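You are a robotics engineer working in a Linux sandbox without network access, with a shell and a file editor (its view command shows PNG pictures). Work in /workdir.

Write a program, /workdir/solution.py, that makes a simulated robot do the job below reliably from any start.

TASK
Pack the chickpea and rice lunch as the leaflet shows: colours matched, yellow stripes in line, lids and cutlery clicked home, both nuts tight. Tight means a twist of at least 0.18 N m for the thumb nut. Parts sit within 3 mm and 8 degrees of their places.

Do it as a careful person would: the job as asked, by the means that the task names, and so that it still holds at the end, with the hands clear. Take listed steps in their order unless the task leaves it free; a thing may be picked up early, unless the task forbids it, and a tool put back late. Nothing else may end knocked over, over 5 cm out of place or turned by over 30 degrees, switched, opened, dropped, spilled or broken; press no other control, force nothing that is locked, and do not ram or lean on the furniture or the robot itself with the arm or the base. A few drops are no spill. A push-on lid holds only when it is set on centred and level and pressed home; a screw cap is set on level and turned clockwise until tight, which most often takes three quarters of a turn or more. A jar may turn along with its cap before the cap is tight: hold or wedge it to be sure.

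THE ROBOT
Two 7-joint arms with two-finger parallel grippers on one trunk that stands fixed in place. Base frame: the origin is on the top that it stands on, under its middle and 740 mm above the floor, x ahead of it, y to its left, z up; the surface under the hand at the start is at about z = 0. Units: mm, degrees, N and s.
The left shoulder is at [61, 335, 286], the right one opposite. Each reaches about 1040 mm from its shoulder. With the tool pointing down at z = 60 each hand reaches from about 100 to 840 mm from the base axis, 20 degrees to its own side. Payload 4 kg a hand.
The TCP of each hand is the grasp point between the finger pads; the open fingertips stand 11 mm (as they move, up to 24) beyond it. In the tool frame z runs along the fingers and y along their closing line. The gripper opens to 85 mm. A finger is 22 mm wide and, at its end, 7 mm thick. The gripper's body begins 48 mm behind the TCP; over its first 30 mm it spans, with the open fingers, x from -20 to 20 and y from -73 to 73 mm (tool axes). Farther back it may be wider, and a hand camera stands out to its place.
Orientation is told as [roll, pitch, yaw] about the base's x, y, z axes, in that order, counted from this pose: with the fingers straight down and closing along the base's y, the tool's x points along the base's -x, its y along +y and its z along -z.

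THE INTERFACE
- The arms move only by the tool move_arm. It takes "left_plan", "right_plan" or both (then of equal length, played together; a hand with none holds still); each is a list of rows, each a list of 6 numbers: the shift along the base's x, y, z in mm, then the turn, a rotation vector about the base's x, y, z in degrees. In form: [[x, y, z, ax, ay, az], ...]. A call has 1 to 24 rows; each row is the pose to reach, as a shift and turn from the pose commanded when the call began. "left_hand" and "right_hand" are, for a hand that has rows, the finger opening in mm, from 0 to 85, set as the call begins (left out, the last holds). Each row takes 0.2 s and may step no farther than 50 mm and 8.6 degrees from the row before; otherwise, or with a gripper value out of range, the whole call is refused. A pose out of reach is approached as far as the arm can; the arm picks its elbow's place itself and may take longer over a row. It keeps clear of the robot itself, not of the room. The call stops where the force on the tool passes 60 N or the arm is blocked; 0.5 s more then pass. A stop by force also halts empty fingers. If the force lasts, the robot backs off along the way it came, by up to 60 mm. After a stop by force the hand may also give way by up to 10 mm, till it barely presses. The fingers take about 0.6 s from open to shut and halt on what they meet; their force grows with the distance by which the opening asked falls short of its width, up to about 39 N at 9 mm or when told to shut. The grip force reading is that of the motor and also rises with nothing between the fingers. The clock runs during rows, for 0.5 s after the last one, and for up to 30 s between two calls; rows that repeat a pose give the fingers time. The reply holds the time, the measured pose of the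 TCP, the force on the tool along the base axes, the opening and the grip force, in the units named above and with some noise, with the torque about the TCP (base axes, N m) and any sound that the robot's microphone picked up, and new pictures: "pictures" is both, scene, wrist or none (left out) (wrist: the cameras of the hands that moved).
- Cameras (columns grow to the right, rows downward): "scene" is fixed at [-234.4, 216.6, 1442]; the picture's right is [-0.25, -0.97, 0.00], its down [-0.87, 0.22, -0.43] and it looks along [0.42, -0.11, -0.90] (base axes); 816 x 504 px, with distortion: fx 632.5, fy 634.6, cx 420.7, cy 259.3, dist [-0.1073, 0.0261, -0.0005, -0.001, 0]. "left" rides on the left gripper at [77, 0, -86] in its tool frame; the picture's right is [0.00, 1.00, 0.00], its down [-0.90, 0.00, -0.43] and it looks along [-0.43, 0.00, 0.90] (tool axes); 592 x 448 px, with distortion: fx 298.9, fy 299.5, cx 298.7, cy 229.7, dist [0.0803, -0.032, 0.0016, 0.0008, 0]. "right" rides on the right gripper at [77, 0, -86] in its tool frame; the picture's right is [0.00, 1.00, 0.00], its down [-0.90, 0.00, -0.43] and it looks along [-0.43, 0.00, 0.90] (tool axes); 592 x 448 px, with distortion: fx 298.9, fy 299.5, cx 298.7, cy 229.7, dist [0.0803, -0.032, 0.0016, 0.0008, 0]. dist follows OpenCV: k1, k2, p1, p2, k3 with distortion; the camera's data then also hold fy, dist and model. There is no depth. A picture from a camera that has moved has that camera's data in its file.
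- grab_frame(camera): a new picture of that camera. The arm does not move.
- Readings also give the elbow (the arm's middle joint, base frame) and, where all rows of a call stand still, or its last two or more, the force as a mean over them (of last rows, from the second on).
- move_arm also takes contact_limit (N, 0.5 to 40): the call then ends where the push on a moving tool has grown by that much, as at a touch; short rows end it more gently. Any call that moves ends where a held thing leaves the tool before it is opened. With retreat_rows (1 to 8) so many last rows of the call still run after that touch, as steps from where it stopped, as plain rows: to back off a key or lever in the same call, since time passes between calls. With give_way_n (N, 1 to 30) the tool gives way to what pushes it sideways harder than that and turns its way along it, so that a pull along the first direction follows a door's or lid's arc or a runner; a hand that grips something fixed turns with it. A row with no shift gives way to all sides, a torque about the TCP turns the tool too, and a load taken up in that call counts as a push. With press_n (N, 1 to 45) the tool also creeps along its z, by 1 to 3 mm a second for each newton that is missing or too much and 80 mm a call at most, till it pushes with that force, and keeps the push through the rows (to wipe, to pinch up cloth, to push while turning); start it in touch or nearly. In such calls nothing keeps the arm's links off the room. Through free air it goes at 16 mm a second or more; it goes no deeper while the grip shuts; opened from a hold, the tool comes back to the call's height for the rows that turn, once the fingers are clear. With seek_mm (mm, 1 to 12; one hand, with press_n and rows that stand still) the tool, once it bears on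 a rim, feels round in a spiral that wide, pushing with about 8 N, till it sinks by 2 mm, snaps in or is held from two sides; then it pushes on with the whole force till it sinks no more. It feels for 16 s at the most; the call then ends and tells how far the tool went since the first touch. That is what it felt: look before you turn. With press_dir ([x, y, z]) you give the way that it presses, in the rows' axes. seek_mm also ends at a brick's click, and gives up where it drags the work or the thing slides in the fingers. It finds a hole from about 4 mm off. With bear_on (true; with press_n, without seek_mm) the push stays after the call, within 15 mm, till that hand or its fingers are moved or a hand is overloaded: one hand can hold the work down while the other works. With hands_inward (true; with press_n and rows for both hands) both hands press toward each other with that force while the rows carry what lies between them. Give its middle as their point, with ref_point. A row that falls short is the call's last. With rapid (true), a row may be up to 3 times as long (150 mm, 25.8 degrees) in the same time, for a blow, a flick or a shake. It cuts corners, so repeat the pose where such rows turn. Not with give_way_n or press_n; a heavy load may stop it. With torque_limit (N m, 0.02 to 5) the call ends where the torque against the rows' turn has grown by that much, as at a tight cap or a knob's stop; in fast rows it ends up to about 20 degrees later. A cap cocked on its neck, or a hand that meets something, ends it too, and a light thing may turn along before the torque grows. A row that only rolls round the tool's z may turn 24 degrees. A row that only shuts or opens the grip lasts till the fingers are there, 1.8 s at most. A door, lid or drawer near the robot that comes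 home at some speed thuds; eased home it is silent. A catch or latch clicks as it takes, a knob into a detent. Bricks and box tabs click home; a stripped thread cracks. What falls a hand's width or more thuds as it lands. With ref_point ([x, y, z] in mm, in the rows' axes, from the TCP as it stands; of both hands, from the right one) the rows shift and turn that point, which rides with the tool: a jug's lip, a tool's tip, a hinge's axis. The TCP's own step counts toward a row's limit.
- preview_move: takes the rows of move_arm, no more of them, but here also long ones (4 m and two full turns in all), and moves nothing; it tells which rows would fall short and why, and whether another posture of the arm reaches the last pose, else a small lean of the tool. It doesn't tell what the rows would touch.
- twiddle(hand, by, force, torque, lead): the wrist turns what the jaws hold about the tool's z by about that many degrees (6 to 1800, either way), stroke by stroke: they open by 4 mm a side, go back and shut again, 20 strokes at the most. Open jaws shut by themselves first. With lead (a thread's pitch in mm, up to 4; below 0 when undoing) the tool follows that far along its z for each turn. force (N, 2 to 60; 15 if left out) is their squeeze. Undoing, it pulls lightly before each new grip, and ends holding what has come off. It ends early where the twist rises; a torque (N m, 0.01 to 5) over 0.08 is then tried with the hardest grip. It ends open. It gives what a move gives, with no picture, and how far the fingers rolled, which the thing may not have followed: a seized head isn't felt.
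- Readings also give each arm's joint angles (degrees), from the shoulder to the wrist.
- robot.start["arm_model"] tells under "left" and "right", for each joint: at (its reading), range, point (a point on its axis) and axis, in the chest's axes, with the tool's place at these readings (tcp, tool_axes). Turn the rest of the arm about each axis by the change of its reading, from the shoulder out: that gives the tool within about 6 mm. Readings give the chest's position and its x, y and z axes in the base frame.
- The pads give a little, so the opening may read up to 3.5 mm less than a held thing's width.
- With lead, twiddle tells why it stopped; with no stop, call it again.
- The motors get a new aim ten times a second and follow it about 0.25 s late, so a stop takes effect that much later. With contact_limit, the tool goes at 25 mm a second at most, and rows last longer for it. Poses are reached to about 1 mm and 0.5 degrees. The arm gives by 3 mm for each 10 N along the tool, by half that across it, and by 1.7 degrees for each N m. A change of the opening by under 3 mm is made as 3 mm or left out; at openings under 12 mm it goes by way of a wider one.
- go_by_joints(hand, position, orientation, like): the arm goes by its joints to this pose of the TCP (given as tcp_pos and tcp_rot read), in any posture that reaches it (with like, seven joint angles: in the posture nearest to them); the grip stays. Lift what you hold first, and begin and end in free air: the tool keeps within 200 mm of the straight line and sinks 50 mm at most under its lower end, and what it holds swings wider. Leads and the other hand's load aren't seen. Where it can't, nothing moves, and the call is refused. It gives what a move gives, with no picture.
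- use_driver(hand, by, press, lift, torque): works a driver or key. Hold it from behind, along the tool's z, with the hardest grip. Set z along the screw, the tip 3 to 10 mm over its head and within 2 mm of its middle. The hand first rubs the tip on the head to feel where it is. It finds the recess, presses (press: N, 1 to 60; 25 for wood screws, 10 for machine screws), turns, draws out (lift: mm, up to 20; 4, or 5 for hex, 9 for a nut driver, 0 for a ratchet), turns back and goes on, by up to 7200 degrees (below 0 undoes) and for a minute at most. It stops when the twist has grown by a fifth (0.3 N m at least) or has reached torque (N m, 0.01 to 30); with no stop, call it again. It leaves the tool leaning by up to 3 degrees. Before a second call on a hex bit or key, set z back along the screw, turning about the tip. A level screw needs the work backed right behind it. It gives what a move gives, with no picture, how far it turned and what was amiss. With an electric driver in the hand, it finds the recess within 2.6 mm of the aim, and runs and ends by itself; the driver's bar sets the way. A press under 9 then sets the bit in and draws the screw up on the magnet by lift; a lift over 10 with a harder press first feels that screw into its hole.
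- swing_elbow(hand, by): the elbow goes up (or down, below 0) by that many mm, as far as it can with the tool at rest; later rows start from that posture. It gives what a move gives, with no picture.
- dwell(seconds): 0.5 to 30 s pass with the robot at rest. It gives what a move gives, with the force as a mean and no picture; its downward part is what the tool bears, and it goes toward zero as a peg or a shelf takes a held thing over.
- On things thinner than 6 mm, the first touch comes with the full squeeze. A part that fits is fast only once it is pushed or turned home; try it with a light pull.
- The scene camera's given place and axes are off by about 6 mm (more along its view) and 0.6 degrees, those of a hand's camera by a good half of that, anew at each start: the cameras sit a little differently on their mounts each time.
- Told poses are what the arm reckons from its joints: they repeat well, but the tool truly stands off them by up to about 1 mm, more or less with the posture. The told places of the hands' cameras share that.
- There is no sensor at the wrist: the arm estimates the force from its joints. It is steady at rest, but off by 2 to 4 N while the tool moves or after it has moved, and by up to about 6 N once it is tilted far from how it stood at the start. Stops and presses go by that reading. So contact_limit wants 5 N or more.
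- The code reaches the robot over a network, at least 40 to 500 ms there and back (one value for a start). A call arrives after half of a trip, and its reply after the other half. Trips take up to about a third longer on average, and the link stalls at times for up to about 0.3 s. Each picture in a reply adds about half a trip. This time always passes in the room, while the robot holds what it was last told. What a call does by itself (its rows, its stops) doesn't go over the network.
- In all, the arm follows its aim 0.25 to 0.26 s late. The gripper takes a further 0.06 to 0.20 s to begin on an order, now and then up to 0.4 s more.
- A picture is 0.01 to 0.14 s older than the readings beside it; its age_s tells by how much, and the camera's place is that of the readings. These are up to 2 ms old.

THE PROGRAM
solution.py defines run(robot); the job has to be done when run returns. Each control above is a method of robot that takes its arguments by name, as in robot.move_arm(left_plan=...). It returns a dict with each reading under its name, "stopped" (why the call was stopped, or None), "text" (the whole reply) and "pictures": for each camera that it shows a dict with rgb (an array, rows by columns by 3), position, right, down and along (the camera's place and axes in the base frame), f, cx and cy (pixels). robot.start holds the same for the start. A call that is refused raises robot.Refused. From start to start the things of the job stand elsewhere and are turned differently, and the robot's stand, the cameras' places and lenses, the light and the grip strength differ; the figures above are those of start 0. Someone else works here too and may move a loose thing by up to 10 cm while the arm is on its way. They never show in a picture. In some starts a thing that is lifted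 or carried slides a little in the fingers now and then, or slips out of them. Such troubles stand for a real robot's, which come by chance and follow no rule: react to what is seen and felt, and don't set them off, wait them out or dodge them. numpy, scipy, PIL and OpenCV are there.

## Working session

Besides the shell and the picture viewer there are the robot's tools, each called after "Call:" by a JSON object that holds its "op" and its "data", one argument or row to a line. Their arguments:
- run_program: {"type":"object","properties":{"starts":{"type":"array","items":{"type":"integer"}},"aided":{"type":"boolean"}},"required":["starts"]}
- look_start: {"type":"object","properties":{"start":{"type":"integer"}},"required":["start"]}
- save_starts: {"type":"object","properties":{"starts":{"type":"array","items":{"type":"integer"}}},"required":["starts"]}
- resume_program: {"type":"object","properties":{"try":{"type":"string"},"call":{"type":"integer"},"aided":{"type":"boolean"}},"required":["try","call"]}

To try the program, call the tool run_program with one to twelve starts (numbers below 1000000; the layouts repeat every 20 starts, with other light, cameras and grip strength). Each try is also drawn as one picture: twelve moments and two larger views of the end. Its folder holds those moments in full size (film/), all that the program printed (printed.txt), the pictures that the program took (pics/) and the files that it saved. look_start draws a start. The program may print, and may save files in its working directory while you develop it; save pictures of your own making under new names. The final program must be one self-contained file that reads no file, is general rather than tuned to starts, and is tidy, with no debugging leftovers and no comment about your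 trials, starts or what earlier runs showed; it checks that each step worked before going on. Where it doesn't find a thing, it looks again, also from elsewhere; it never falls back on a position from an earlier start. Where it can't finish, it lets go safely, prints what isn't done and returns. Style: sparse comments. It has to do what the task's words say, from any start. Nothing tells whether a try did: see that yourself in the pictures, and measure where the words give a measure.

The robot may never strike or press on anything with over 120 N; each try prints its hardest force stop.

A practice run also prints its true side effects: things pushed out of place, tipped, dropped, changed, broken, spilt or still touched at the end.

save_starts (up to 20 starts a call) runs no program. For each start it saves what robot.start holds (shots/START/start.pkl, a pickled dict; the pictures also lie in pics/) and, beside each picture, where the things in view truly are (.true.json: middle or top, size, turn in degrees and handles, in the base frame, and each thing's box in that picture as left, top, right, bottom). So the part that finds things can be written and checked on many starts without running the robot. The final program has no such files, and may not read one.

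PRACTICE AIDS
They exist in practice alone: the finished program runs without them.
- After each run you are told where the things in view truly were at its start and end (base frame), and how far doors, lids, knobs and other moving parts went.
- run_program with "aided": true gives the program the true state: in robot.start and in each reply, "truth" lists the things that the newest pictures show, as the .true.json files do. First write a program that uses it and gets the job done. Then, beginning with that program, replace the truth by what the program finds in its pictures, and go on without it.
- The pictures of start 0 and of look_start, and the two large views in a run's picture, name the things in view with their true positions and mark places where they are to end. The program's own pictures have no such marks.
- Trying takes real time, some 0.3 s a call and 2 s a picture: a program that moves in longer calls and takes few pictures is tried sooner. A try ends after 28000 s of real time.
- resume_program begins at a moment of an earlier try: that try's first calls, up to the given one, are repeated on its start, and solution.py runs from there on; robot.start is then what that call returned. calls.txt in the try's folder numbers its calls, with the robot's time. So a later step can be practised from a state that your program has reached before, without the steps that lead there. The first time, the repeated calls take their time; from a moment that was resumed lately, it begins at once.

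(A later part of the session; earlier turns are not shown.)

```bash
cd /workdir && cat src/head.py src/geo.py src/parts.py src/arm.py
```

```text
"""Packs the chickpea and rice lunch box in the order of its leaflet."""
import copy
from contextlib import contextmanager, suppress
from functools import lru_cache
from itertools import product

import cv2
import numpy as np
from numpy.linalg import inv
from scipy.spatial.transform import Rotation
# ---------------------------------------------------------------- geometry

def shift(x=0.0, y=0.0, z=0.0):
    T = np.eye(4)
    T[:3, 3] = x, y, z
    return T


def twist(move=(0, 0, 0), degrees=(0, 0, 0)):
    T = shift(*move)
    T[:3, :3] = cv2.Rodrigues(np.radians(np.asarray(degrees, float)))[0]
    return T


def turn(x=0.0, y=0.0, z=0.0):
    return twist(degrees=(x, y, z))


def apply(T, points):
    return np.asarray(points, float) @ T[:3, :3].T + T[:3, 3]


def rotvec(T):
    return Rotation.from_matrix(T[:3, :3]).as_rotvec(degrees=True)


def wrap(degrees, period=360.0):
    return (degrees + period / 2) % period - period / 2


def yaw_of(T):
    """Heading of a frame, read from its y axis."""
    return np.degrees(np.arctan2(-T[0, 1], T[1, 1]))


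def tilt_of(T):
    return np.degrees(np.arccos(np.clip(T[2, 2], -1, 1)))


def distance(A, B):
    return np.linalg.norm(A[:3, 3] - B[:3, 3])


def angle(A, B):
    return np.linalg.norm(rotvec(A @ inv(B)))


def levelled(T, z=None):
    return shift(T[0, 3], T[1, 3], T[2, 3] if z is None else z) @ turn(z=yaw_of(T))


def rounded(length, width, radius):
    corners = []
    for k, (sx, sy) in enumerate(((1, 1), (-1, 1), (-1, -1), (1, -1))):
        a = np.radians(np.linspace(90 * k, 90 * k + 90, 13))
        corners.append(np.c_[sx * (length / 2 - radius) + radius * np.cos(a),
                             sy * (width / 2 - radius) + radius * np.sin(a)])
    return np.vstack(corners)


def oval(length, width=None):
    a = np.radians(np.arange(0, 360, 6))
    return np.c_[length / 2 * np.cos(a), (width or length) / 2 * np.sin(a)]


FACETS = np.c_[np.cos(np.radians(np.arange(0, 360, 15))), np.sin(np.radians(np.arange(0, 360, 15)))]


class Solid:
    """A convex outline drawn out along z; with a wall it is an open cup. Without a colour it shows no edges."""

    def __init__(self, outline, low, high, colour=None, at=None, wall=0.0, floor=0.0, hole=False):
        self.outline = np.asarray(outline, float)
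        self.low, self.high, self.colour = low, high, colour
        self.wall, self.floor, self.hole = wall, floor, hole
        self.at = np.eye(4) if at is None else at
        self.reach = (self.outline @ FACETS.T).max(0)
        self.middle = apply(self.at, np.r_[self.outline.mean(0), (low + high) / 2])
        self.radius = np.hypot(np.linalg.norm(self.outline - self.outline.mean(0), axis=1).max(), (high - low) / 2)
        sides = np.roll(self.outline, -1, 0) - self.outline
        length = np.linalg.norm(sides, axis=1)
        ends = np.cumsum(length)
        count = int(np.clip(ends[-1] / 3, 12, 120))
        along = (np.arange(count) + 0.5) * ends[-1] / count
        k = np.searchsorted(ends, along)
        self.tangents = sides[k] / length[k, None]
        self.points = self.outline[k] + self.tangents * (along - ends[k] + length[k])[:, None]
        self.normals = np.c_[self.tangents[:, 1], -self.tangents[:, 0]]

    def clearance(self, pose, points):
        """Distance of the points from the solid, negative inside."""
        p = apply(inv(pose @ self.at), points)
        side = (p[:, :2] @ FACETS.T - self.reach).max(1)
        rise = np.maximum(p[:, 2] - self.high, self.low - p[:, 2])
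        outer = np.hypot(np.maximum(side, 0), np.maximum(rise, 0)) + np.minimum(np.maximum(side, rise), 0)
        if self.wall:
            outer = np.maximum(outer, np.minimum(-side - self.wall, p[:, 2] - self.low - self.floor))
        return outer

    def hides(self, pose, points, eye, grow=0.0):
        """Which of the points the solid hides from the eye."""
        back = inv(pose @ self.at)
        p = apply(back, points)
        d = apply(back, eye) - p
        rate = d[:, :2] @ FACETS.T
        rate[np.abs(rate) < 1e-9] = 1e-9
        room = self.reach - p[:, :2] @ FACETS.T
        dz = np.where(np.abs(d[:, 2]) < 1e-9, 1e-9, d[:, 2])
        t0, t1 = (self.low - grow - p[:, 2]) / dz, (self.high + grow - p[:, 2]) / dz
        first = np.maximum(np.minimum(t0, t1), 0.6 / np.linalg.norm(d, axis=1))
        last = np.minimum(np.maximum(t0, t1), 1)

        def span(offset):
            t = (room + offset) / rate
            return (np.maximum(first, np.where(rate < 0, t, -1).max(1)),
                    np.minimum(last, np.where(rate > 0, t, 2).min(1)))

        a, b = span(grow)
        if not self.wall:
            return b > a
        c, e = span(-self.wall - grow)
        sunk = np.minimum(p[:, 2] + a * dz, p[:, 2] + b * dz) < self.low + self.floor - 0.5
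        return (b > a) & ((c > a + 1e-6) | (e < b - 1e-6) | sunk)

    def skin(self, step=8.0):
        rim = self.points[::max(1, int(step / 3))]
        levels = np.linspace(self.low, self.high, int(np.ceil((self.high - self.low) / step)) + 1)
        return apply(self.at, np.vstack([np.c_[rim, np.full(len(rim), z)] for z in levels]))

    def edges(self, eye):
        """Edge points that face the eye, with their tangents, outward directions and kinds."""
        eye = apply(inv(self.at), eye)
        sight = eye[:2] - self.points
        lean = (sight * self.normals).sum(1) / np.hypot(np.linalg.norm(sight, axis=1), eye[2] - self.high)
        pixel = np.linalg.norm(eye) / 300
        depth = lean * (self.high - self.low) / pixel
        found = []

        def add(keep, z, kind, inset=0.0, sign=1):
            zero = np.zeros(keep.sum())
            found.append((np.c_[(self.points - inset * self.normals)[keep], zero + z],
                          np.c_[self.tangents[keep], zero], sign * np.c_[self.normals[keep], zero], zero + kind))

        if self.hole:
            add(np.ones(len(lean), bool), self.high, CREASE, sign=-1)
        else:
            add(lean <= 0, self.high, OUTLINE)
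            add(lean > 0, self.low, FOOT)
            if not self.wall or self.wall > 2 * pixel:
                add(depth > 3, self.high, CREASE)
            if self.wall > 2 * pixel:
                add(lean < -0.05, self.high, CREASE, self.wall, -1)
            if self.wall:
                add((lean > 0) & (depth + self.wall / pixel > 1.5), self.high, LIP, self.wall, -1)
            ray = self.outline - eye[:2]
            aim = ray.mean(0)
            if self.high - self.low > 8 and np.linalg.norm(aim) > 1 and (eye[:2] @ FACETS.T > self.reach + 2).any():
                bearing = np.arctan2(aim[0] * ray[:, 1] - aim[1] * ray[:, 0], ray @ aim)
                z = np.arange(self.low + 2.5, self.high - 2, 3.0)
                for k, sign in ((bearing.argmax(), 1), (bearing.argmin(), -1)):
                    out = sign * np.array([-ray[k, 1], ray[k, 0], 0]) / np.linalg.norm(ray[k])
                    found.append((np.c_[np.tile(self.outline[k], (len(z), 1)), z], np.tile([0, 0, 1.0], (len(z), 1)),
                                  np.tile(out, (len(z), 1)), np.full(len(z), OUTLINE)))
        points, tangents, outward, kinds = (np.concatenate(f) for f in zip(*found))
        R = self.at[:3, :3]
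        return apply(self.at, points), tangents @ R.T, outward @ R.T, kinds.astype(int)


OUTLINE, FOOT, CREASE, LIP = range(4)


def block(x0, x1, y0, y1, z0, z1, colour=None, radius=0.3):
    return Solid(rounded(x1 - x0, y1 - y0, radius), z0, z1, colour, shift((x0 + x1) / 2, (y0 + y1) / 2))


def fingertip(gap):
    """How far the fingertips stand beyond the TCP."""
    return np.sqrt(57.5 ** 2 - (gap / 2 - 5.7) ** 2) - 33


@lru_cache(None)
def gripper(gap):
    """The hand's solids in the tool frame; the pads come first."""
    tip, half = fingertip(gap), gap / 2

    def side(profile, width):
        upright = np.array([[0, 0, 1, 0], [1, 0, 0, 0], [0, 1, 0, 0], [0, 0, 0, 1.0]])
        return [Solid(profile, -width / 2, width / 2, at=flip @ upright) for flip in (np.eye(4), turn(z=180))]

    return (side([(half, tip - 38), (half + 8, tip - 38), (half + 7, tip), (half, tip)], 22)
            + side([(half + 5, tip - 50), (half + 14, tip - 50), (half + 12, tip - 22), (half + 7, tip - 10),
                    (half + 5, tip - 10)], 16)
            + side([(half + 2, tip - 52), (half + 28, tip - 58), (half + 31, tip - 50), (half + 13, tip - 32),
                    (half + 2, tip - 38)], 28)
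            + side([(8, -84), (68, -92), (half + 31, tip - 52), (half + 2, tip - 42)], 28)
            + side([(7, -84), (20, -90), (half + 14, tip - 47), (half + 2, tip - 40)], 40)
            + [block(-22, 22, -40, 40, -90, -62), Solid(oval(78), -150, -76), Solid(oval(94), -330, -145),
               block(35, 106, -26, 26, -128, -66)])
# ---------------------------------------------------------------- the parts (origin: middle of the underside)

MAT = 6.0
ROD, ROD_TOP = 106.0, 128.0
DEEP, SHALLOW, FLOOR, PLATE, EAR = 62.0, 44.0, 4.0, 5.0, 8.0
FRAMES = {'white': -42.0, 'red': 42.0}
RINGS = {'orange': (45.0, 26.0), 'blue': (-45.0, 26.0), 'yellow': (45.0, -26.0), 'green': (-45.0, -26.0)}
CLIPS = {'black': 36.0, 'white': -36.0}
CONTENTS = {'red tub': ('red', 'orange'), 'white tub': ('grain',), 'orange pot': ('orange', 'red'),
            'blue pot': ('blue', 'cream'), 'yellow pot': ('yellow', 'cream')}


def shapes(kind, colour):
    body = rounded(186, 116, 7)
    ends = [shift(-ROD), shift(ROD)]

    def ears(height):
        return [Solid(oval(size), 0, height, 'teal', at, hole=size < 10) for size in (21.4, 7.7) for at in ends]

    if kind == 'rods':
        return [Solid(oval(5.4), 114, ROD_TOP - 0.3, 'steel', at) for at in ends]
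    if kind == 'deep':
        return ([Solid(body, 0, DEEP, 'teal', wall=2.4, floor=FLOOR)]
                + [Solid(rounded(61, 106, 1), FLOOR, 10, c, shift(x), wall=3.4) for c, x in FRAMES.items()]
                + [Solid(rounded(25, 24.5, 6), 0, 10, 'teal', at) for at in ends]
                + [Solid(oval(5.4), 10, 114, None, at) for at in ends] + shapes('rods', 'steel'))
    if kind == 'shallow':
        return ([Solid(body, 0, SHALLOW, 'teal', wall=2.4, floor=FLOOR)] + ears(9.5)
                + [Solid(oval(45.4), FLOOR, 10, c, shift(*at), wall=2.8) for c, at in RINGS.items()])
    if kind == 'cover':
        return ([Solid(body, 0, PLATE - 0.3, 'teal')] + ears(EAR)
                + [block(-44.4, 44.4, -6, 6, 26, 35, 'teal', 2), block(-43, -33, -6, 6, 5, 26), block(33, 43, -6, 6, 5, 26)]
                + [block(-12, 12, -58.4, -49, 5.2, 5.6, 'yellow')]
                + [block(x - 5, x + 5, y + dy - 1.3, y + dy + 1.3, PLATE, 13.5, c)
                   for c, y in CLIPS.items() for x in (-55, 8) for dy in (-9, 9)])
    if kind == 'tub':
        return [Solid(rounded(52, 98, 4), 0, 46, colour, wall=1.4, floor=38)]
    if kind == 'lid':
        return [Solid(rounded(57.3, 103.3, 1), 0, 12, colour)]
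    if kind == 'pot':
        return [Solid(oval(38), 0, 30, colour, wall=1.2, floor=25)]
    if kind == 'cap':
        return [Solid(oval(42.6), 0, 12, colour)]
    if kind == 'nut':
        at = np.eye(4)
        return [Solid(oval(size), 4.5, 15.7, colour, at, hole=size < 10) for size in (26.5, 6.7)] + [Solid(oval(14), 0, 4.5)]
    if kind == 'spoon':
        return [block(-65, 24, -7, 7, 0, 10, colour, 2), Solid(oval(43, 29), 5, 9, colour, shift(43.5))]
    return [block(-65, 22, -6.7, 6.7, 0, 10, colour, 2),
            Solid([(20, -6), (34, -11.5), (65, -11.5), (65, 11.5), (34, 11.5), (20, 6)], 2, 5, colour)]


class Part:
    def __init__(self, kind, colour):
        self.kind, self.colour = kind, colour
        self.name = kind if colour == 'teal' or kind in ('nut', 'fork', 'spoon') else f'{colour} {kind}'
        self.solids = shapes(kind, colour)
        self.height = self.solids[0].high
        self.period = {'tub': 180, 'lid': 180, 'pot': 0, 'cap': 0, 'nut': 0}.get(kind, 360)
        self.looks = CONTENTS.get(self.name, (colour,))
        self.skin = np.vstack([s.skin() for s in self.solids if not s.hole and s.high - s.low > 1])
        self.radius = np.linalg.norm(self.skin[:, :2], axis=1).max()
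        self.pose = self.last = None

    def lose(self, pose):
        self.pose, self.last = None, pose


class Assembly:
    """Parts that stand together, in the frame of the first."""

    def __init__(self, parts):
        self.colour, self.looks, self.height = parts[0].colour, parts[0].looks, parts[0].height
        self.solids = []
        for part in parts:
            frames = {id(s.at): inv(parts[0].pose) @ part.pose @ s.at for s in part.solids}
            for solid in part.solids:
                self.solids.append(copy.copy(solid))
                self.solids[-1].at = frames[id(solid.at)]
                self.solids[-1].middle = apply(inv(parts[0].pose) @ part.pose, solid.middle)


def kit():
    return ([Part(kind, 'teal') for kind in ('deep', 'shallow', 'cover')]
            + [Part(kind, colour) for kind in ('lid', 'tub') for colour in FRAMES]
            + [Part(kind, colour) for kind in ('cap', 'pot') for colour in RINGS]
            + [Part('spoon', 'white'), Part('fork', 'black'), Part('nut', 'black'), Part('nut', 'black')])
# ---------------------------------------------------------------- the arms

DOWN = np.diag([-1.0, 1, -1, 1])
WRIST, NEAR, FAR, APART = 310.0, 260.0, 712.0, 178.0


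class Trouble(Exception):
    """A step did not go as planned."""


class Blocked(Trouble):
    """An arm met something on its way."""


def tool(x, y, z, yaw, pitch=0.0):
    return shift(x, y, z) @ turn(z=yaw) @ turn(y=pitch) @ DOWN


def raised(pose, by):
    return shift(z=by) @ pose


def between(A, B, share):
    step = twist(degrees=share * rotvec(B @ inv(A))) @ A
    step[:3, 3] = A[:3, 3] + share * (B[:3, 3] - A[:3, 3])
    return step


def paced(poses, step=42.0, swing=7.5):
    """Rows along a path that start and end softly."""
    cost = np.cumsum([0] + [max(distance(A, B) / step, angle(A, B) / swing, 1e-6) for A, B in zip(poses, poses[1:])])
    count = int(np.ceil(1.4 * cost[-1]))
    time = np.arange(1, count + 1) / count
    places = np.interp(cost[-1] * (time - 0.4 * np.sin(2 * np.pi * time) / (2 * np.pi)), cost, np.arange(len(poses)))
    starts = np.minimum(places.astype(int), len(poses) - 2)
    return [between(poses[k], poses[k + 1], p - k) for k, p in zip(starts, places)]


class Hand:
    """One arm: the pose last commanded, its camera's mount and what it holds."""

    def __init__(self, robot, side):
        self.robot, self.side = robot, side
        self.sign = 1 if side == 'left' else -1
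        self.shoulder = np.array([61, 335 * self.sign, 286.0])
        parks = [tool(x, y * self.sign, 380, 180 + 60 * self.sign) for x, y in ((90, 790), (420, 640))]
        eye = robot.start['pictures']['scene']['position']
        self.park = parks[int(np.linalg.norm(raised(parks[0], 150)[:3, 3] - eye) < 330)]
        self.mount = np.zeros(6)
        self.mat = np.array([0.18, 0.32, 4.8])
        self.load = self.hold = self.seen = None
        self.heard = False
        self.take(robot.start, moved=True)

    def take(self, reply, moved=False):
        self.reply = reply
        self.pose = shift(*self.read('tcp_pos'))
        self.pose[:3, :3] = Rotation.from_euler('xyz', self.read('tcp_rot'), degrees=True).as_matrix() @ DOWN[:3, :3]
        if moved:
            self.aim = self.pose

    def read(self, name):
        return self.reply[f'{self.side}_{name}']

    def polar(self, pose):
        """The wrist's distance and bearing from the shoulder, the TCP's height, the hand's roll and its lean."""
        out = apply(pose, (0, 0, -WRIST)) - self.shoulder
        bearing, yaw = np.degrees(np.arctan2(out[1], out[0])), yaw_of(pose)
        return np.r_[np.hypot(*out[:2]), bearing, pose[2, 3], (yaw - bearing) % 360, rotvec(turn(z=-yaw) @ pose @ DOWN)]

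    def from_polar(self, polar):
        """The pose with these figures, drawn into reach."""
        radius, bearing, z, roll = polar[:4]
        pose = turn(z=bearing + roll) @ twist(degrees=polar[4:]) @ DOWN
        back = -WRIST * pose[:3, 2]
        rise = z + back[2] - self.shoulder[2]
        radius = np.clip(radius, np.sqrt(max(NEAR ** 2 - rise ** 2, 170 ** 2)), np.sqrt(FAR ** 2 - rise ** 2))
        out = np.array([np.cos(np.radians(bearing)), np.sin(np.radians(bearing))])
        pose[:3, 3] = *(self.shoulder[:2] + radius * out - back[:2]), z
        while radius > 400 and self.berth(pose) < APART:
            radius, pose[:2, 3] = radius - 4, pose[:2, 3] - 4 * out
        return pose

    def berth(self, pose):
        """The wrist's distance from the other upper arm when that is parked."""
        upper = np.array([0.16, -0.34 * self.sign, 0.93])
        out = apply(pose, (0, 0, -WRIST)) - self.shoulder * (1, -1, 1)
        return np.linalg.norm(out - max(out @ upper, 0) * upper)

    def wound(self):
        """The hand's roll, counted on past a full turn."""
        rough = 180 - self.sign * self.read('joint angles')[6]
        return rough + wrap(self.polar(self.aim)[3] - rough)

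    def strain(self, pose):
        """How awkward a pose is for the arm; infinite out of its reach."""
        span = np.linalg.norm(apply(pose, (0, 0, -WRIST)) - self.shoulder)
        roll = abs(self.polar(pose)[3] - 180)
        berth = self.berth(pose)
        if not NEAR <= span <= FAR or roll > 160 or berth < APART:
            return np.inf
        return (2 * ramp(span, 370, NEAR) ** 2 + ramp(span, 660, FAR) + 2 * ramp(roll, 120, 160) ** 2
                + 2 * ramp(berth, APART + 40, APART))

    def ease(self, pose):
        """The strain of reaching straight down to the place of this pose."""
        x, y, z = pose[:3, 3]
        return self.strain(tool(x, y, z + 20, self.polar(tool(x, y, z, 0))[1] + 180))

    def route(self, goal, clear):
        """Round the shoulder to the goal, no higher than it takes for each pose to be clear."""
        a, b = self.polar(self.aim), self.polar(goal)
        count = int(np.ceil(np.max(np.abs(b - a) / (20, 2.5, np.inf, 8, 4, 4, 4)) + 1e-6))
        line = np.linspace(a, b, count + 1)
        for polar in line:
            polar[2] = min(a[2], b[2])
            while polar[2] < 370 and not clear(self.from_polar(polar)):
                polar[2] += 12
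        z = np.maximum(line[:, 2], np.r_[a[2], np.zeros(count - 1), b[2]])
        steps = np.abs(np.arange(count + 1)[:, None] - np.arange(count + 1))
        z = (z - 25 * np.maximum(steps - 1, 0)).max(1)
        line[:, 2] = np.minimum(np.maximum.accumulate(z), np.maximum.accumulate(z[::-1])[::-1])
        if count == 1 and all(clear(pose) for pose in (self.aim, goal)):
            return [self.aim, goal]
        return [self.aim, *(self.from_polar(polar) for polar in line), goal]

    def reaches(self, path):
        picks = np.unique(np.linspace(1, len(path) - 1, 24).round().astype(int))
        return 'short' not in self.robot.preview_move(**{f'{self.side}_plan': self.rows([path[k] for k in picks])})['text']

    def raise_elbow(self):
        """Swings the elbow back up if it has strayed to a side."""
        line = apply(self.pose, (0, 0, -WRIST)) - self.shoulder
        line /= np.linalg.norm(line)
        out = self.read('elbow') - self.shoulder
        out -= (out @ line) * line
        sag = np.linalg.norm(out) * np.hypot(*line[:2]) - out[2]
        if sag > 0.12 * np.linalg.norm(out):
            self.take(self.robot.swing_elbow(hand=self.side, by=float(max(sag, 10))))

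    def rows(self, poses):
        rows, last = [], np.zeros(3)
        for pose in poses:
            spin = rotvec(pose @ inv(self.aim))
            last = min((spin, spin * (1 - 360 / (np.linalg.norm(spin) + 1e-9)) if spin.any() else spin),
                       key=lambda s: np.linalg.norm(s - last))
            rows.append([float(v) for v in np.r_[pose[:3, 3] - self.aim[:3, 3], last]])
        return rows

    def play(self, poses, opening=None, look=False, **options):
        """Runs through the poses; tells why the arm stopped early, if it did."""
        if opening is not None:
            options[f'{self.side}_hand'] = float(np.clip(opening, 0, 85))
        self.heard = False
        for k in range(0, len(poses), 24):
            if look and k + 24 >= len(poses):
                options['pictures'] = 'wrist'
            line = [self.aim] + poses[k:k + 24]
            self.take(self.robot.move_arm(**{f'{self.side}_plan': self.rows(line[1:])}, **options))
            self.aim = line[-1]
            self.heard |= 'snap' in self.reply['text'] or 'click' in self.reply['text']
            if self.load and self.read('finger_gap') < GRIPS[self.load.kind][0] / 2:
                part, self.load, self.aim = self.load, None, self.pose
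                part.lose(self.pose @ self.hold)
                raise Trouble(f'the {part.name} slipped out of the fingers')
            if self.reply['stopped']:
                line = [between(A, B, share) for A, B in zip(line, line[1:]) for share in np.linspace(0, 1, 21)]
                self.aim = min(line, key=lambda p: distance(p, self.pose))
                return self.reply['stopped']
        return None

    def follow(self, path, opening=None, look=False, step=42.0):
        """Moves through free air."""
        poses = paced(path, step)
        stopped = self.play(poses + poses[-1:] * (2 * look), opening, look)
        if stopped or distance(self.pose, self.aim) > 7 or angle(self.pose, self.aim) > 3:
            self.aim = self.pose
            raise Blocked(f'the {self.side} arm did not get through')
        if look:
            self.aim = between(self.aim, self.pose, 0.5 if distance(self.aim, self.pose) < 1.5 else 0.9)
            return self.view()

    def go(self, goal, opening=None, look=False, step=42.0):
        return self.follow([self.aim, goal], opening, look, step)

    def feel(self, goal, limit, step=2.0):
        """Goes straight towards the goal until the push grows by the limit; tells whether it did."""
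        count = int(np.ceil(distance(self.aim, goal) / step + 0.01))
        return bool(self.play([between(self.aim, goal, (k + 1) / count) for k in range(count)], contact_limit=limit))

    def roll(self, degrees, step=22.0, **options):
        """Rolls the hand about its own axis, clockwise as seen from above."""
        count = int(abs(degrees) / step) + 1
        stopped = self.play([self.aim @ turn(z=degrees * (k + 1) / count) for k in range(count)], **options)
        if stopped:
            self.aim = self.pose
        return stopped

    def slid(self, change, sunk):
        """The hold after the load has shifted and turned between the pads."""
        pads = shift(z=fingertip(GRIPS[self.load.kind][0]) - 8)
        return shift(z=sunk) @ pads @ twist(change[:3], change[3:]) @ inv(pads) @ self.hold

    def fit_load(self, view, spread, stages, sunk=0):
        """The hold that suits the view best, and its support."""
        camera = inv(view.pose) @ view.tool
        change, support, _ = align(lambda x: [Sighting(view, self.load, view.tool @ self.slid(x, sunk))],
                                   lambda x: [camera @ self.slid(x, sunk)], spread, stages)
        return self.slid(change, sunk), support

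    def view(self):
        self.seen = View(self.reply['pictures'][self.side], self.pose[:3, 3], self.read('finger_gap'), self.mount, self.mat)
        self.mat = self.seen.mat
        return self.seen

    def unwind(self):
        """Takes up the posture with the elbow high and every joint far from its limits."""
        if self.aim[2, 3] < 360:
            polar = self.polar(self.aim)
            polar[2] = 370
            self.play(paced([self.aim, self.from_polar(polar)]))
        pose = tool(330, 335 * self.sign + 70, 350, 90 * self.sign)
        self.take(self.robot.go_by_joints(hand=self.side, position=[float(v) for v in pose[:3, 3]],
                                          orientation=[0, 0, 90 * self.sign],
                                          like=[-14, 0, 0, 100, 0, 80, 90 + 14 * self.sign]))
        self.aim = pose
```

```bash
cd /workdir && cat src/plan.py src/look.py src/x_log.py
```

```text
# ---------------------------------------------------------------- grips and free room

# kind: width between the pads, height of the fingertips, spots (x, y), headings of the hand
GRIPS = {'tub': (52.0, 27.0, [(0, y) for y in (0, 10, -10, 21, -21)], (90, -90)),
         'lid': (57.3, 2.0, [(0, y) for y in (0, 10, -10, 21, -21)], (90, -90)),
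         'shallow': (2.8, 20.0, [(x, y) for x in (0, 20, -20) for y in (56.8, -56.8)], (0, 180)),
         'cover': (12.2, 20.0, [(0, 0)], (0, 180)),
         'pot': (38.0, 12.0, [(0, 0)], range(0, 360, 15)),
         'cap': (43.6, 2.0, [(0, 0)], range(0, 360, 15)),
         'nut': (26.9, 3.0, [(0, 0)], range(0, 360, 15)),
         'fork': (14.2, 1.8, [(-23, 0)], (0, 180)),
         'spoon': (14.2, 1.8, [(-23, 0)], (0, 180))}


def grips(part):
    """Poses of the tool in the part's frame, each with its cost."""
    width, height, spots, headings = GRIPS[part.kind]
    for pitch in (0, 10, -10, 20, -20, 30, -30, 40, -40):
        lift = 11 * np.sin(np.radians(abs(pitch))) * (height < 10)
        for x, y in spots:
            off = np.hypot(x - spots[0][0], abs(y) - abs(spots[0][1]))
            for yaw in headings:
                yield abs(pitch) / 10 + off / 20, tool(x, y, height + lift, yaw, pitch) @ shift(z=-fingertip(width))


@lru_cache(None)
def hand_skin(gap):
    return np.vstack([solid.skin(12) for solid in gripper(gap)])


class Seat:
    """A place on a packed part. The entry is the height over it at which a load first meets the guide."""

    def __init__(self, host, at, entry, guide=None):
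        self.host, self.at, self.entry, self.guide = host, at, entry, guide or host

    @property
    def pose(self):
        return self.host.pose @ self.at


class Scene:
    """Where everything is thought to be."""

    def __init__(self):
        self.parts = kit()
        self.deep, self.shallow, self.cover = self.parts[:3]
        self.rods = Part('rods', 'steel')
        self.ground = None
        self.fixtures = [(Solid(oval(104), 0, 345), shift(60, y)) for y in (-332, 332)]
        self.packed = [self.deep]

    def seats(self, part):
        """The places that the leaflet allows for the part."""
        kind, colour = part.kind, part.colour
        if kind == 'tub':
            bases = [(self.deep, shift(FRAMES[colour], 0, FLOOR), 6)]
        elif kind == 'pot':
            bases = [(self.shallow, shift(*RINGS[colour], FLOOR), 6)]
        elif kind in ('lid', 'cap'):
            host = next(p for p in self.packed if p.colour == colour and p.kind == {'lid': 'tub', 'cap': 'pot'}[kind])
            bases = [(host, shift(z=host.height - 8), 8)]
        elif kind in ('fork', 'spoon'):
            bases = [(self.cover, shift(0, CLIPS[colour], PLATE), 8.5)]
        else:
            z = {'shallow': DEEP, 'cover': DEEP + SHALLOW, 'nut': DEEP + SHALLOW + EAR}[kind]
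            spots = [shift(x, 0, z) for x in ((-ROD, ROD) if kind == 'nut' else (0,))]
            bases = [(self.deep, at, ROD_TOP - z, self.rods) for at in spots
                     if not any(p.kind == kind and distance(p.pose, self.deep.pose @ at) < 50 for p in self.packed)]
        turns = {0: range(0, 360, 15), 180: (0, 180), 360: (0,)}[part.period]
        return [Seat(host, at @ turn(z=yaw), *rest) for host, at, *rest in bases for yaw in turns]

    def loose(self):
        return [p for p in self.parts if p not in self.packed]

    def standing(self, but=None):
        return [p for p in self.parts if p.pose is not None and p is not but]

    def obstacles(self, but=None, near=None, reach=200.0):
        return [(s, p.pose) for p in self.standing(but) if near is None or distance(p.pose, near) < reach + p.radius
                for s in p.solids if s.radius > 12]

    def room(self, pose, gap, but=None):
        """The hand's least distance from the things and the leaflet."""
        least = 50.0
        points = [apply(p.pose, p.skin) for p in self.standing(but) if distance(p.pose, pose) < 260 + p.radius]
        if points:
            points = apply(inv(pose), np.vstack(points))
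            for solid in gripper(round(gap)):
                near = points[np.linalg.norm(points - solid.middle, axis=1) < solid.radius + least]
                least = min(least, solid.clearance(np.eye(4), near).min(initial=least))
        for solid, at in self.fixtures:
            least = min(least, solid.clearance(at, apply(pose, hand_skin(round(gap)))).min())
        return least

    def headroom(self, pose, gap):
        """The hand's height over the mat or the table."""
        points = apply(pose, hand_skin(round(gap)))
        return (points[:, 2] - self.ground.level(points)).min()

    def passes(self, hand, pose, margin=18.0):
        """Whether the hand and its load keep this far above the things and off the leaflet."""
        if self.ground is None:
            return pose[2, 3] > 320
        points = apply(pose, hand_skin(round(GRIPS[hand.load.kind][0] if hand.load else 85))[::3])
        if hand.load:
            points = np.vstack([points, apply(pose @ hand.hold, hand.load.skin[::3])])
        if points[:, 2].min() < 62:
            return False
        for part in self.standing(hand.load):
            low = points[points[:, 2] < part.pose[2, 3] + part.skin[:, 2].max() + margin]
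            local = apply(inv(part.pose), low)[:, :2]
            if (np.abs(local) < np.abs(part.skin[:, :2]).max(0) + margin).all(1).any():
                return False
        return all(s.clearance(at, points).min() > 10 for s, at in self.fixtures)
# ---------------------------------------------------------------- getting about and looking

SURVEY = {'left': [(330, 580), (540, 450), (300, 350), (300, 120), (540, 200)],
          'right': [(300, -260), (540, -180), (520, 50), (300, -40)]}
SEATED = (0.8, 0.8, 0.01, 0.01, 0.01, 0.7)


class Looker(Scene):
    """Keeps the scene true to the pictures. One hand works at a time; the other is parked."""

    def __init__(self, robot):
        super().__init__()
        self.robot = robot
        self.hands = [Hand(robot, 'left'), Hand(robot, 'right')]
        self.busy = None
        self.surveys = 0
        self.box_moved = False

    def travel(self, hand, goal, opening=None, look=False):
        """Goes to the goal over everything that stands in the way."""
        if self.busy not in (None, hand):
            self.travel(self.busy, self.busy.park)
        self.busy = hand
        if abs(hand.wound() - 180) > 172:
            hand.roll(hand.wound() - np.clip(hand.wound(), 40, 320))
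        hand.raise_elbow()
        path = hand.route(goal, lambda pose: self.passes(hand, pose))
        if not hand.reaches(path):
            raise Trouble(f'the {hand.side} arm cannot get there')
        return hand.follow(path, opening, look)

    def viewpoint(self, hand, pose, up, back=0.0):
        """The nearest pose above the given one that is within reach and clear of things."""
        polar = hand.polar(raised(pose, up) @ shift(x=-back))
        polar[3] = np.clip(polar[3], 20, 340)
        changes = sorted(((out, rise) for out in (0, -30, 30, -60, 60, -90) for rise in range(0, 200, 12)),
                         key=lambda c: 2 * abs(c[0]) + c[1])
        for out, rise in changes:
            pose = hand.from_polar(polar + (out, 0, rise, 0, 0, 0, 0))
            if self.passes(hand, pose):
                return pose
        raise Trouble('there is no room to look from')

    def look_round(self, hand, pose, stations):
        """Views of a spot from several rolls of the hand and heights."""
        bearing = hand.polar(levelled(pose) @ DOWN)[1]
        return [self.travel(hand, self.viewpoint(hand, tool(*pose[:2, 3], 0, bearing + roll), height), 85, look=True)
                for roll, height in stations]

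    def nearest(self, pose):
        """The hand that looks at the spot most easily."""
        return min(self.hands, key=lambda h: abs(np.hypot(*(pose[:2, 3] - h.shoulder[:2])) - 440) + 120 * (h is not self.busy))

    def survey(self):
        """Views of the whole table, each time from other places."""
        dx, dy, swing = ((0, 0, 0), (-45, 60, 30), (30, -60, -30))[self.surveys % 3]
        self.surveys += 1
        return [self.travel(hand, hand.from_polar(hand.polar(tool(x + dx, y + dy, 330, (90 + swing) * hand.sign))), 85, look=True)
                for hand in self.hands for x, y in SURVEY[hand.side]]

    def take_stock(self):
        for hand in self.hands[::-1]:
            hand.unwind()
            hand.follow(hand.route(hand.park, lambda pose: self.passes(hand, pose)), 85)
        views = self.survey()
        self.ground = Ground(Chart(views))
        self.fixtures += self.ground.leaflet
        self.gather(self.ground.chart)
        while any(p.pose is None for p in self.parts) and self.surveys < 3:
            views += self.survey()
            self.gather(Chart(views))
        for hand, part in ((self.hands[1], self.cover), (self.hands[0], self.deep)):
            if not any(self.calibrate(hand, part) for _ in range(3)):
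                raise Trouble(f'the {hand.side} camera gave no clear views of the {part.name}')
        self.review(views, [p for p in self.standing() if p not in (self.deep, self.cover)])

    def gather(self, chart):
        """Searches for the missing parts on the table, the big ones first."""
        for group in (self.parts[:3], self.parts[3:], self.parts):
            search(chart, [p for p in group if p.pose is None], self.standing(), self.ground.behind)

    def review(self, views, parts):
        """Measures those of the parts that the views show, and forgets those that are gone."""
        for part in parts:
            obstacles = self.obstacles(part, part.pose)
            best = best_views(views, part, part.pose, obstacles)
            if shown(best[0], part, part.pose, obstacles) > 0.7:
                pose, support = fit(part, best, part.pose, FLAT if part.colour == 'teal' else FREE, (3, 1.5), obstacles)
                part.pose = pose
                if support < 0.3:
                    note('gone', part.name, pose, support)
                    part.lose(pose)

    def calibrate(self, hand, part):
        """Finds how the camera truly sits on the hand, from views of a part all round."""
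        if part.pose is None:
            self.locate(part)
        views = self.look_round(hand, part.pose, ((320, 196), (230, 136), (140, 196), (50, 136)))
        guess, obstacles = levelled(part.pose, MAT), self.obstacles(part, part.pose)

        def pose(x):
            hand.mount[:] = x[6:]
            return guess @ twist(x[:3], x[3:6])

        x, support, _ = align(lambda x: [Sighting(v, part, pose(x), obstacles) for v in views],
                              lambda x: [inv(inv(pose(x)) @ v.pose) for v in views],
                              (8, 8, 0.01, 0.02, 0.02, 3, 4, 4, 4, 0.5, 0.5, 0.5), (8, 5, 3, 1.5, 1, 1))
        part.pose = pose(x)
        note('mount', hand.side, x, support, part.pose)
        if support < 0.5:
            hand.mount[:] = 0
            part.lose(guess)
        return support >= 0.5

    def locate(self, part):
        """Looks for a part round the place where it was last, then in and on the box, then all over the table."""
        views = []
        if part.last is not None:
            views = self.look_round(self.nearest(part.last), part.last, ((110, 270), (250, 270)))
            self.pick_out(part, views)
        if part.pose is None:
            self.pick_out(part, views + self.survey())
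        note('located', part.name, part.pose)
        if part.pose is None:
            raise Trouble(f'the {part.name} is nowhere to be seen')

    def pick_out(self, part, views):
        chart = Chart(views)
        self.review(views, [p for p in self.loose() if p.pose is not None])
        self.gather(chart)
        if part.pose is None and self.deep.pose is not None:
            tier = max((p for p in self.packed if p.colour == 'teal'), key=lambda p: p.pose[2, 3])
            levels = {round(p.pose[2, 3] + (FLOOR if p.kind in ('deep', 'shallow') else p.height))
                      for p in self.packed if p.pose[2, 3] >= tier.pose[2, 3]}
            levels |= {round(self.seats(part)[0].pose[2, 3])}
            search(chart, [part], self.packed, ~chart.footprint(self.deep, self.deep.pose, 25), levels)

    def measure(self, part, views, obstacles):
        """The pose of a loose part: flat on the mat or the table if that suits the views, else leaning."""
        free, support = fit(part, views, part.pose, FREE, (6, 3, 1.5, 1), obstacles)
        level = MAT if free[2, 3] > MAT / 2 else 0
        flat, flat_support = fit(part, views, levelled(free, level), FLAT, (2, 1), obstacles)
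        note('measure', part.name, free, support, flat, flat_support)
        lies_flat = flat_support > support - 0.04 and tilt_of(free) < 4 and abs(free[2, 3] - level) < 4
        return (flat, flat_support) if lies_flat else (free, support)

    def move_box(self, pose):
        change = pose @ inv(self.deep.pose)
        for part in self.packed:
            part.pose = change @ part.pose

    def measure_box(self, views):
        """Fits everything that is packed so far as one body; tells whether it is still there."""
        near = [(p.solids[0], p.pose) for p in self.loose() if p.pose is not None and distance(p.pose, self.deep.pose) < 250]
        pose, support = fit(Assembly(self.packed), views, levelled(self.deep.pose, MAT), (3, 3, 0.01, 0.01, 0.01, 2),
                            (4, 2, 1), near)
        note('box', pose, inv(self.deep.pose) @ pose, support)
        if support > 0.3:
            self.move_box(pose)
        return support > 0.3

    def measure_seat(self, views, seat):
        """Fits just the shape that guides the load into its seat."""
        others = [(s, p.pose) for p in self.packed if p is not seat.guide for s in p.solids if s.colour != 'steel']
        pose, support = fit(seat.guide, views, seat.host.pose, SEATED, (2, 1, 1), others)
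        note('guide', seat.guide.name, inv(seat.host.pose) @ pose, support)
        if support > 0.4:
            seat.host.pose = pose

    def find_box(self):
        """Looks for the box after it has been moved."""
        hand = self.nearest(self.deep.pose)
        views = self.look_round(hand, self.deep.pose, ((110, 330), (250, 330)))
        chart, box = Chart(views), Assembly(self.packed)
        guesses = [guess @ turn(z=180 * (guess[:3, 0] @ self.deep.pose[:3, 0] < 0))
                   for _, guess in chart.candidates(self.deep, self.ground.behind)]
        pose, support = max((fit(box, views, guess, FLAT, (10, 6, 3, 1.5)) for guess in [self.deep.pose] + guesses),
                            key=lambda result: result[1])
        note('find box', pose, support)
        if support < 0.3:
            raise Trouble('the box is nowhere to be seen')
        self.move_box(levelled(pose, MAT))
        self.box_moved = False
import pickle, re, traceback
_LOG = open('log.txt', 'w'); _VIEWS = []
def _f(w):
    if isinstance(w, np.ndarray) and w.shape == (4, 4):
        r = rotvec(w @ DOWN if w[2, 2] < 0 else w)
        return '[%.1f %.1f %.1f y%.1f t%.1f]' % (*w[:3, 3], yaw_of(w), min(tilt_of(w), 180 - tilt_of(w)))
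    if isinstance(w, np.ndarray): return '(' + ' '.join('%.2f' % v for v in w.ravel()) + ')'
    if isinstance(w, (float, np.floating)): return '%.2f' % w
    return str(w)
def note(*words):
    print(' '.join(_f(w) for w in words), file=_LOG, flush=True)
class Spy:
    def __init__(s, robot): s.r = robot; s.start = robot.start; s.Refused = robot.Refused; s.n = 0; s.calls = open('replies.txt', 'w')
    def __getattr__(s, name):
        f = getattr(s.r, name)
        def call(**k):
            s.n += 1; r = f(**k)
            o = {a: b for a, b in k.items() if not a.endswith('_plan')}
            print(s.n, name, o, '=>', r.get('text'), file=s.calls, flush=True)
            m = re.findall(r'(?im)^.*(?:sound|heard|click|thud|crack).*$', r.get('text', ''))
            if (r.get('stopped') and 'as much as was asked' not in r['stopped']) or m: note('  call', s.n, name, str(r.get('stopped'))[:110], [x[-120:] for x in m])
            s.last = r
            return r
        return call
_view = Hand.view
def _logged_view(self):
    v = _view(self)
    ok, jpg = cv2.imencode('.png', self.reply['pictures'][self.side]['rgb'])
    pic = dict(self.reply['pictures'][self.side], rgb=jpg)
    _VIEWS.append(dict(side=self.side, pic=pic, tcp=self.pose[:3, 3].copy(), gap=self.read('finger_gap'), mount=self.mount.copy(), mat=v.mat, call=self.robot.n,
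                       load=self.load and self.load.name, hold=self.hold, parts=[(p.name, p.pose, p in _JOB[0].packed) for p in _JOB[0].parts] if _JOB else None))
    note('  view', len(_VIEWS) - 1, 'call', self.robot.n, self.side, self.pose, self.pose[:3, 3] - self.aim[:3, 3], [round(j) for j in self.read('joint angles')])
    return v
Hand.view = _logged_view
_JOB = []
def _finish():
    pickle.dump(_VIEWS, open('views.pkl', 'wb'))
_run = run
_Packer = Packer
class Packer(_Packer):
    def __init__(s, robot):
        super().__init__(robot); _JOB.append(s)
def print(*a, **k):
    import builtins
    if 'file' in k: builtins.print(*a, **k)
    elif 'trying again' not in a[0]: builtins.print(str(a[0])[:150])
def run(robot):
    import time; t0 = time.process_time()
    try: _run(Spy(robot))
    except Exception:
        note(traceback.format_exc()); print('CRASH', traceback.format_exc()[-300:])
    note('cpu', time.process_time() - t0)
    _finish()
```

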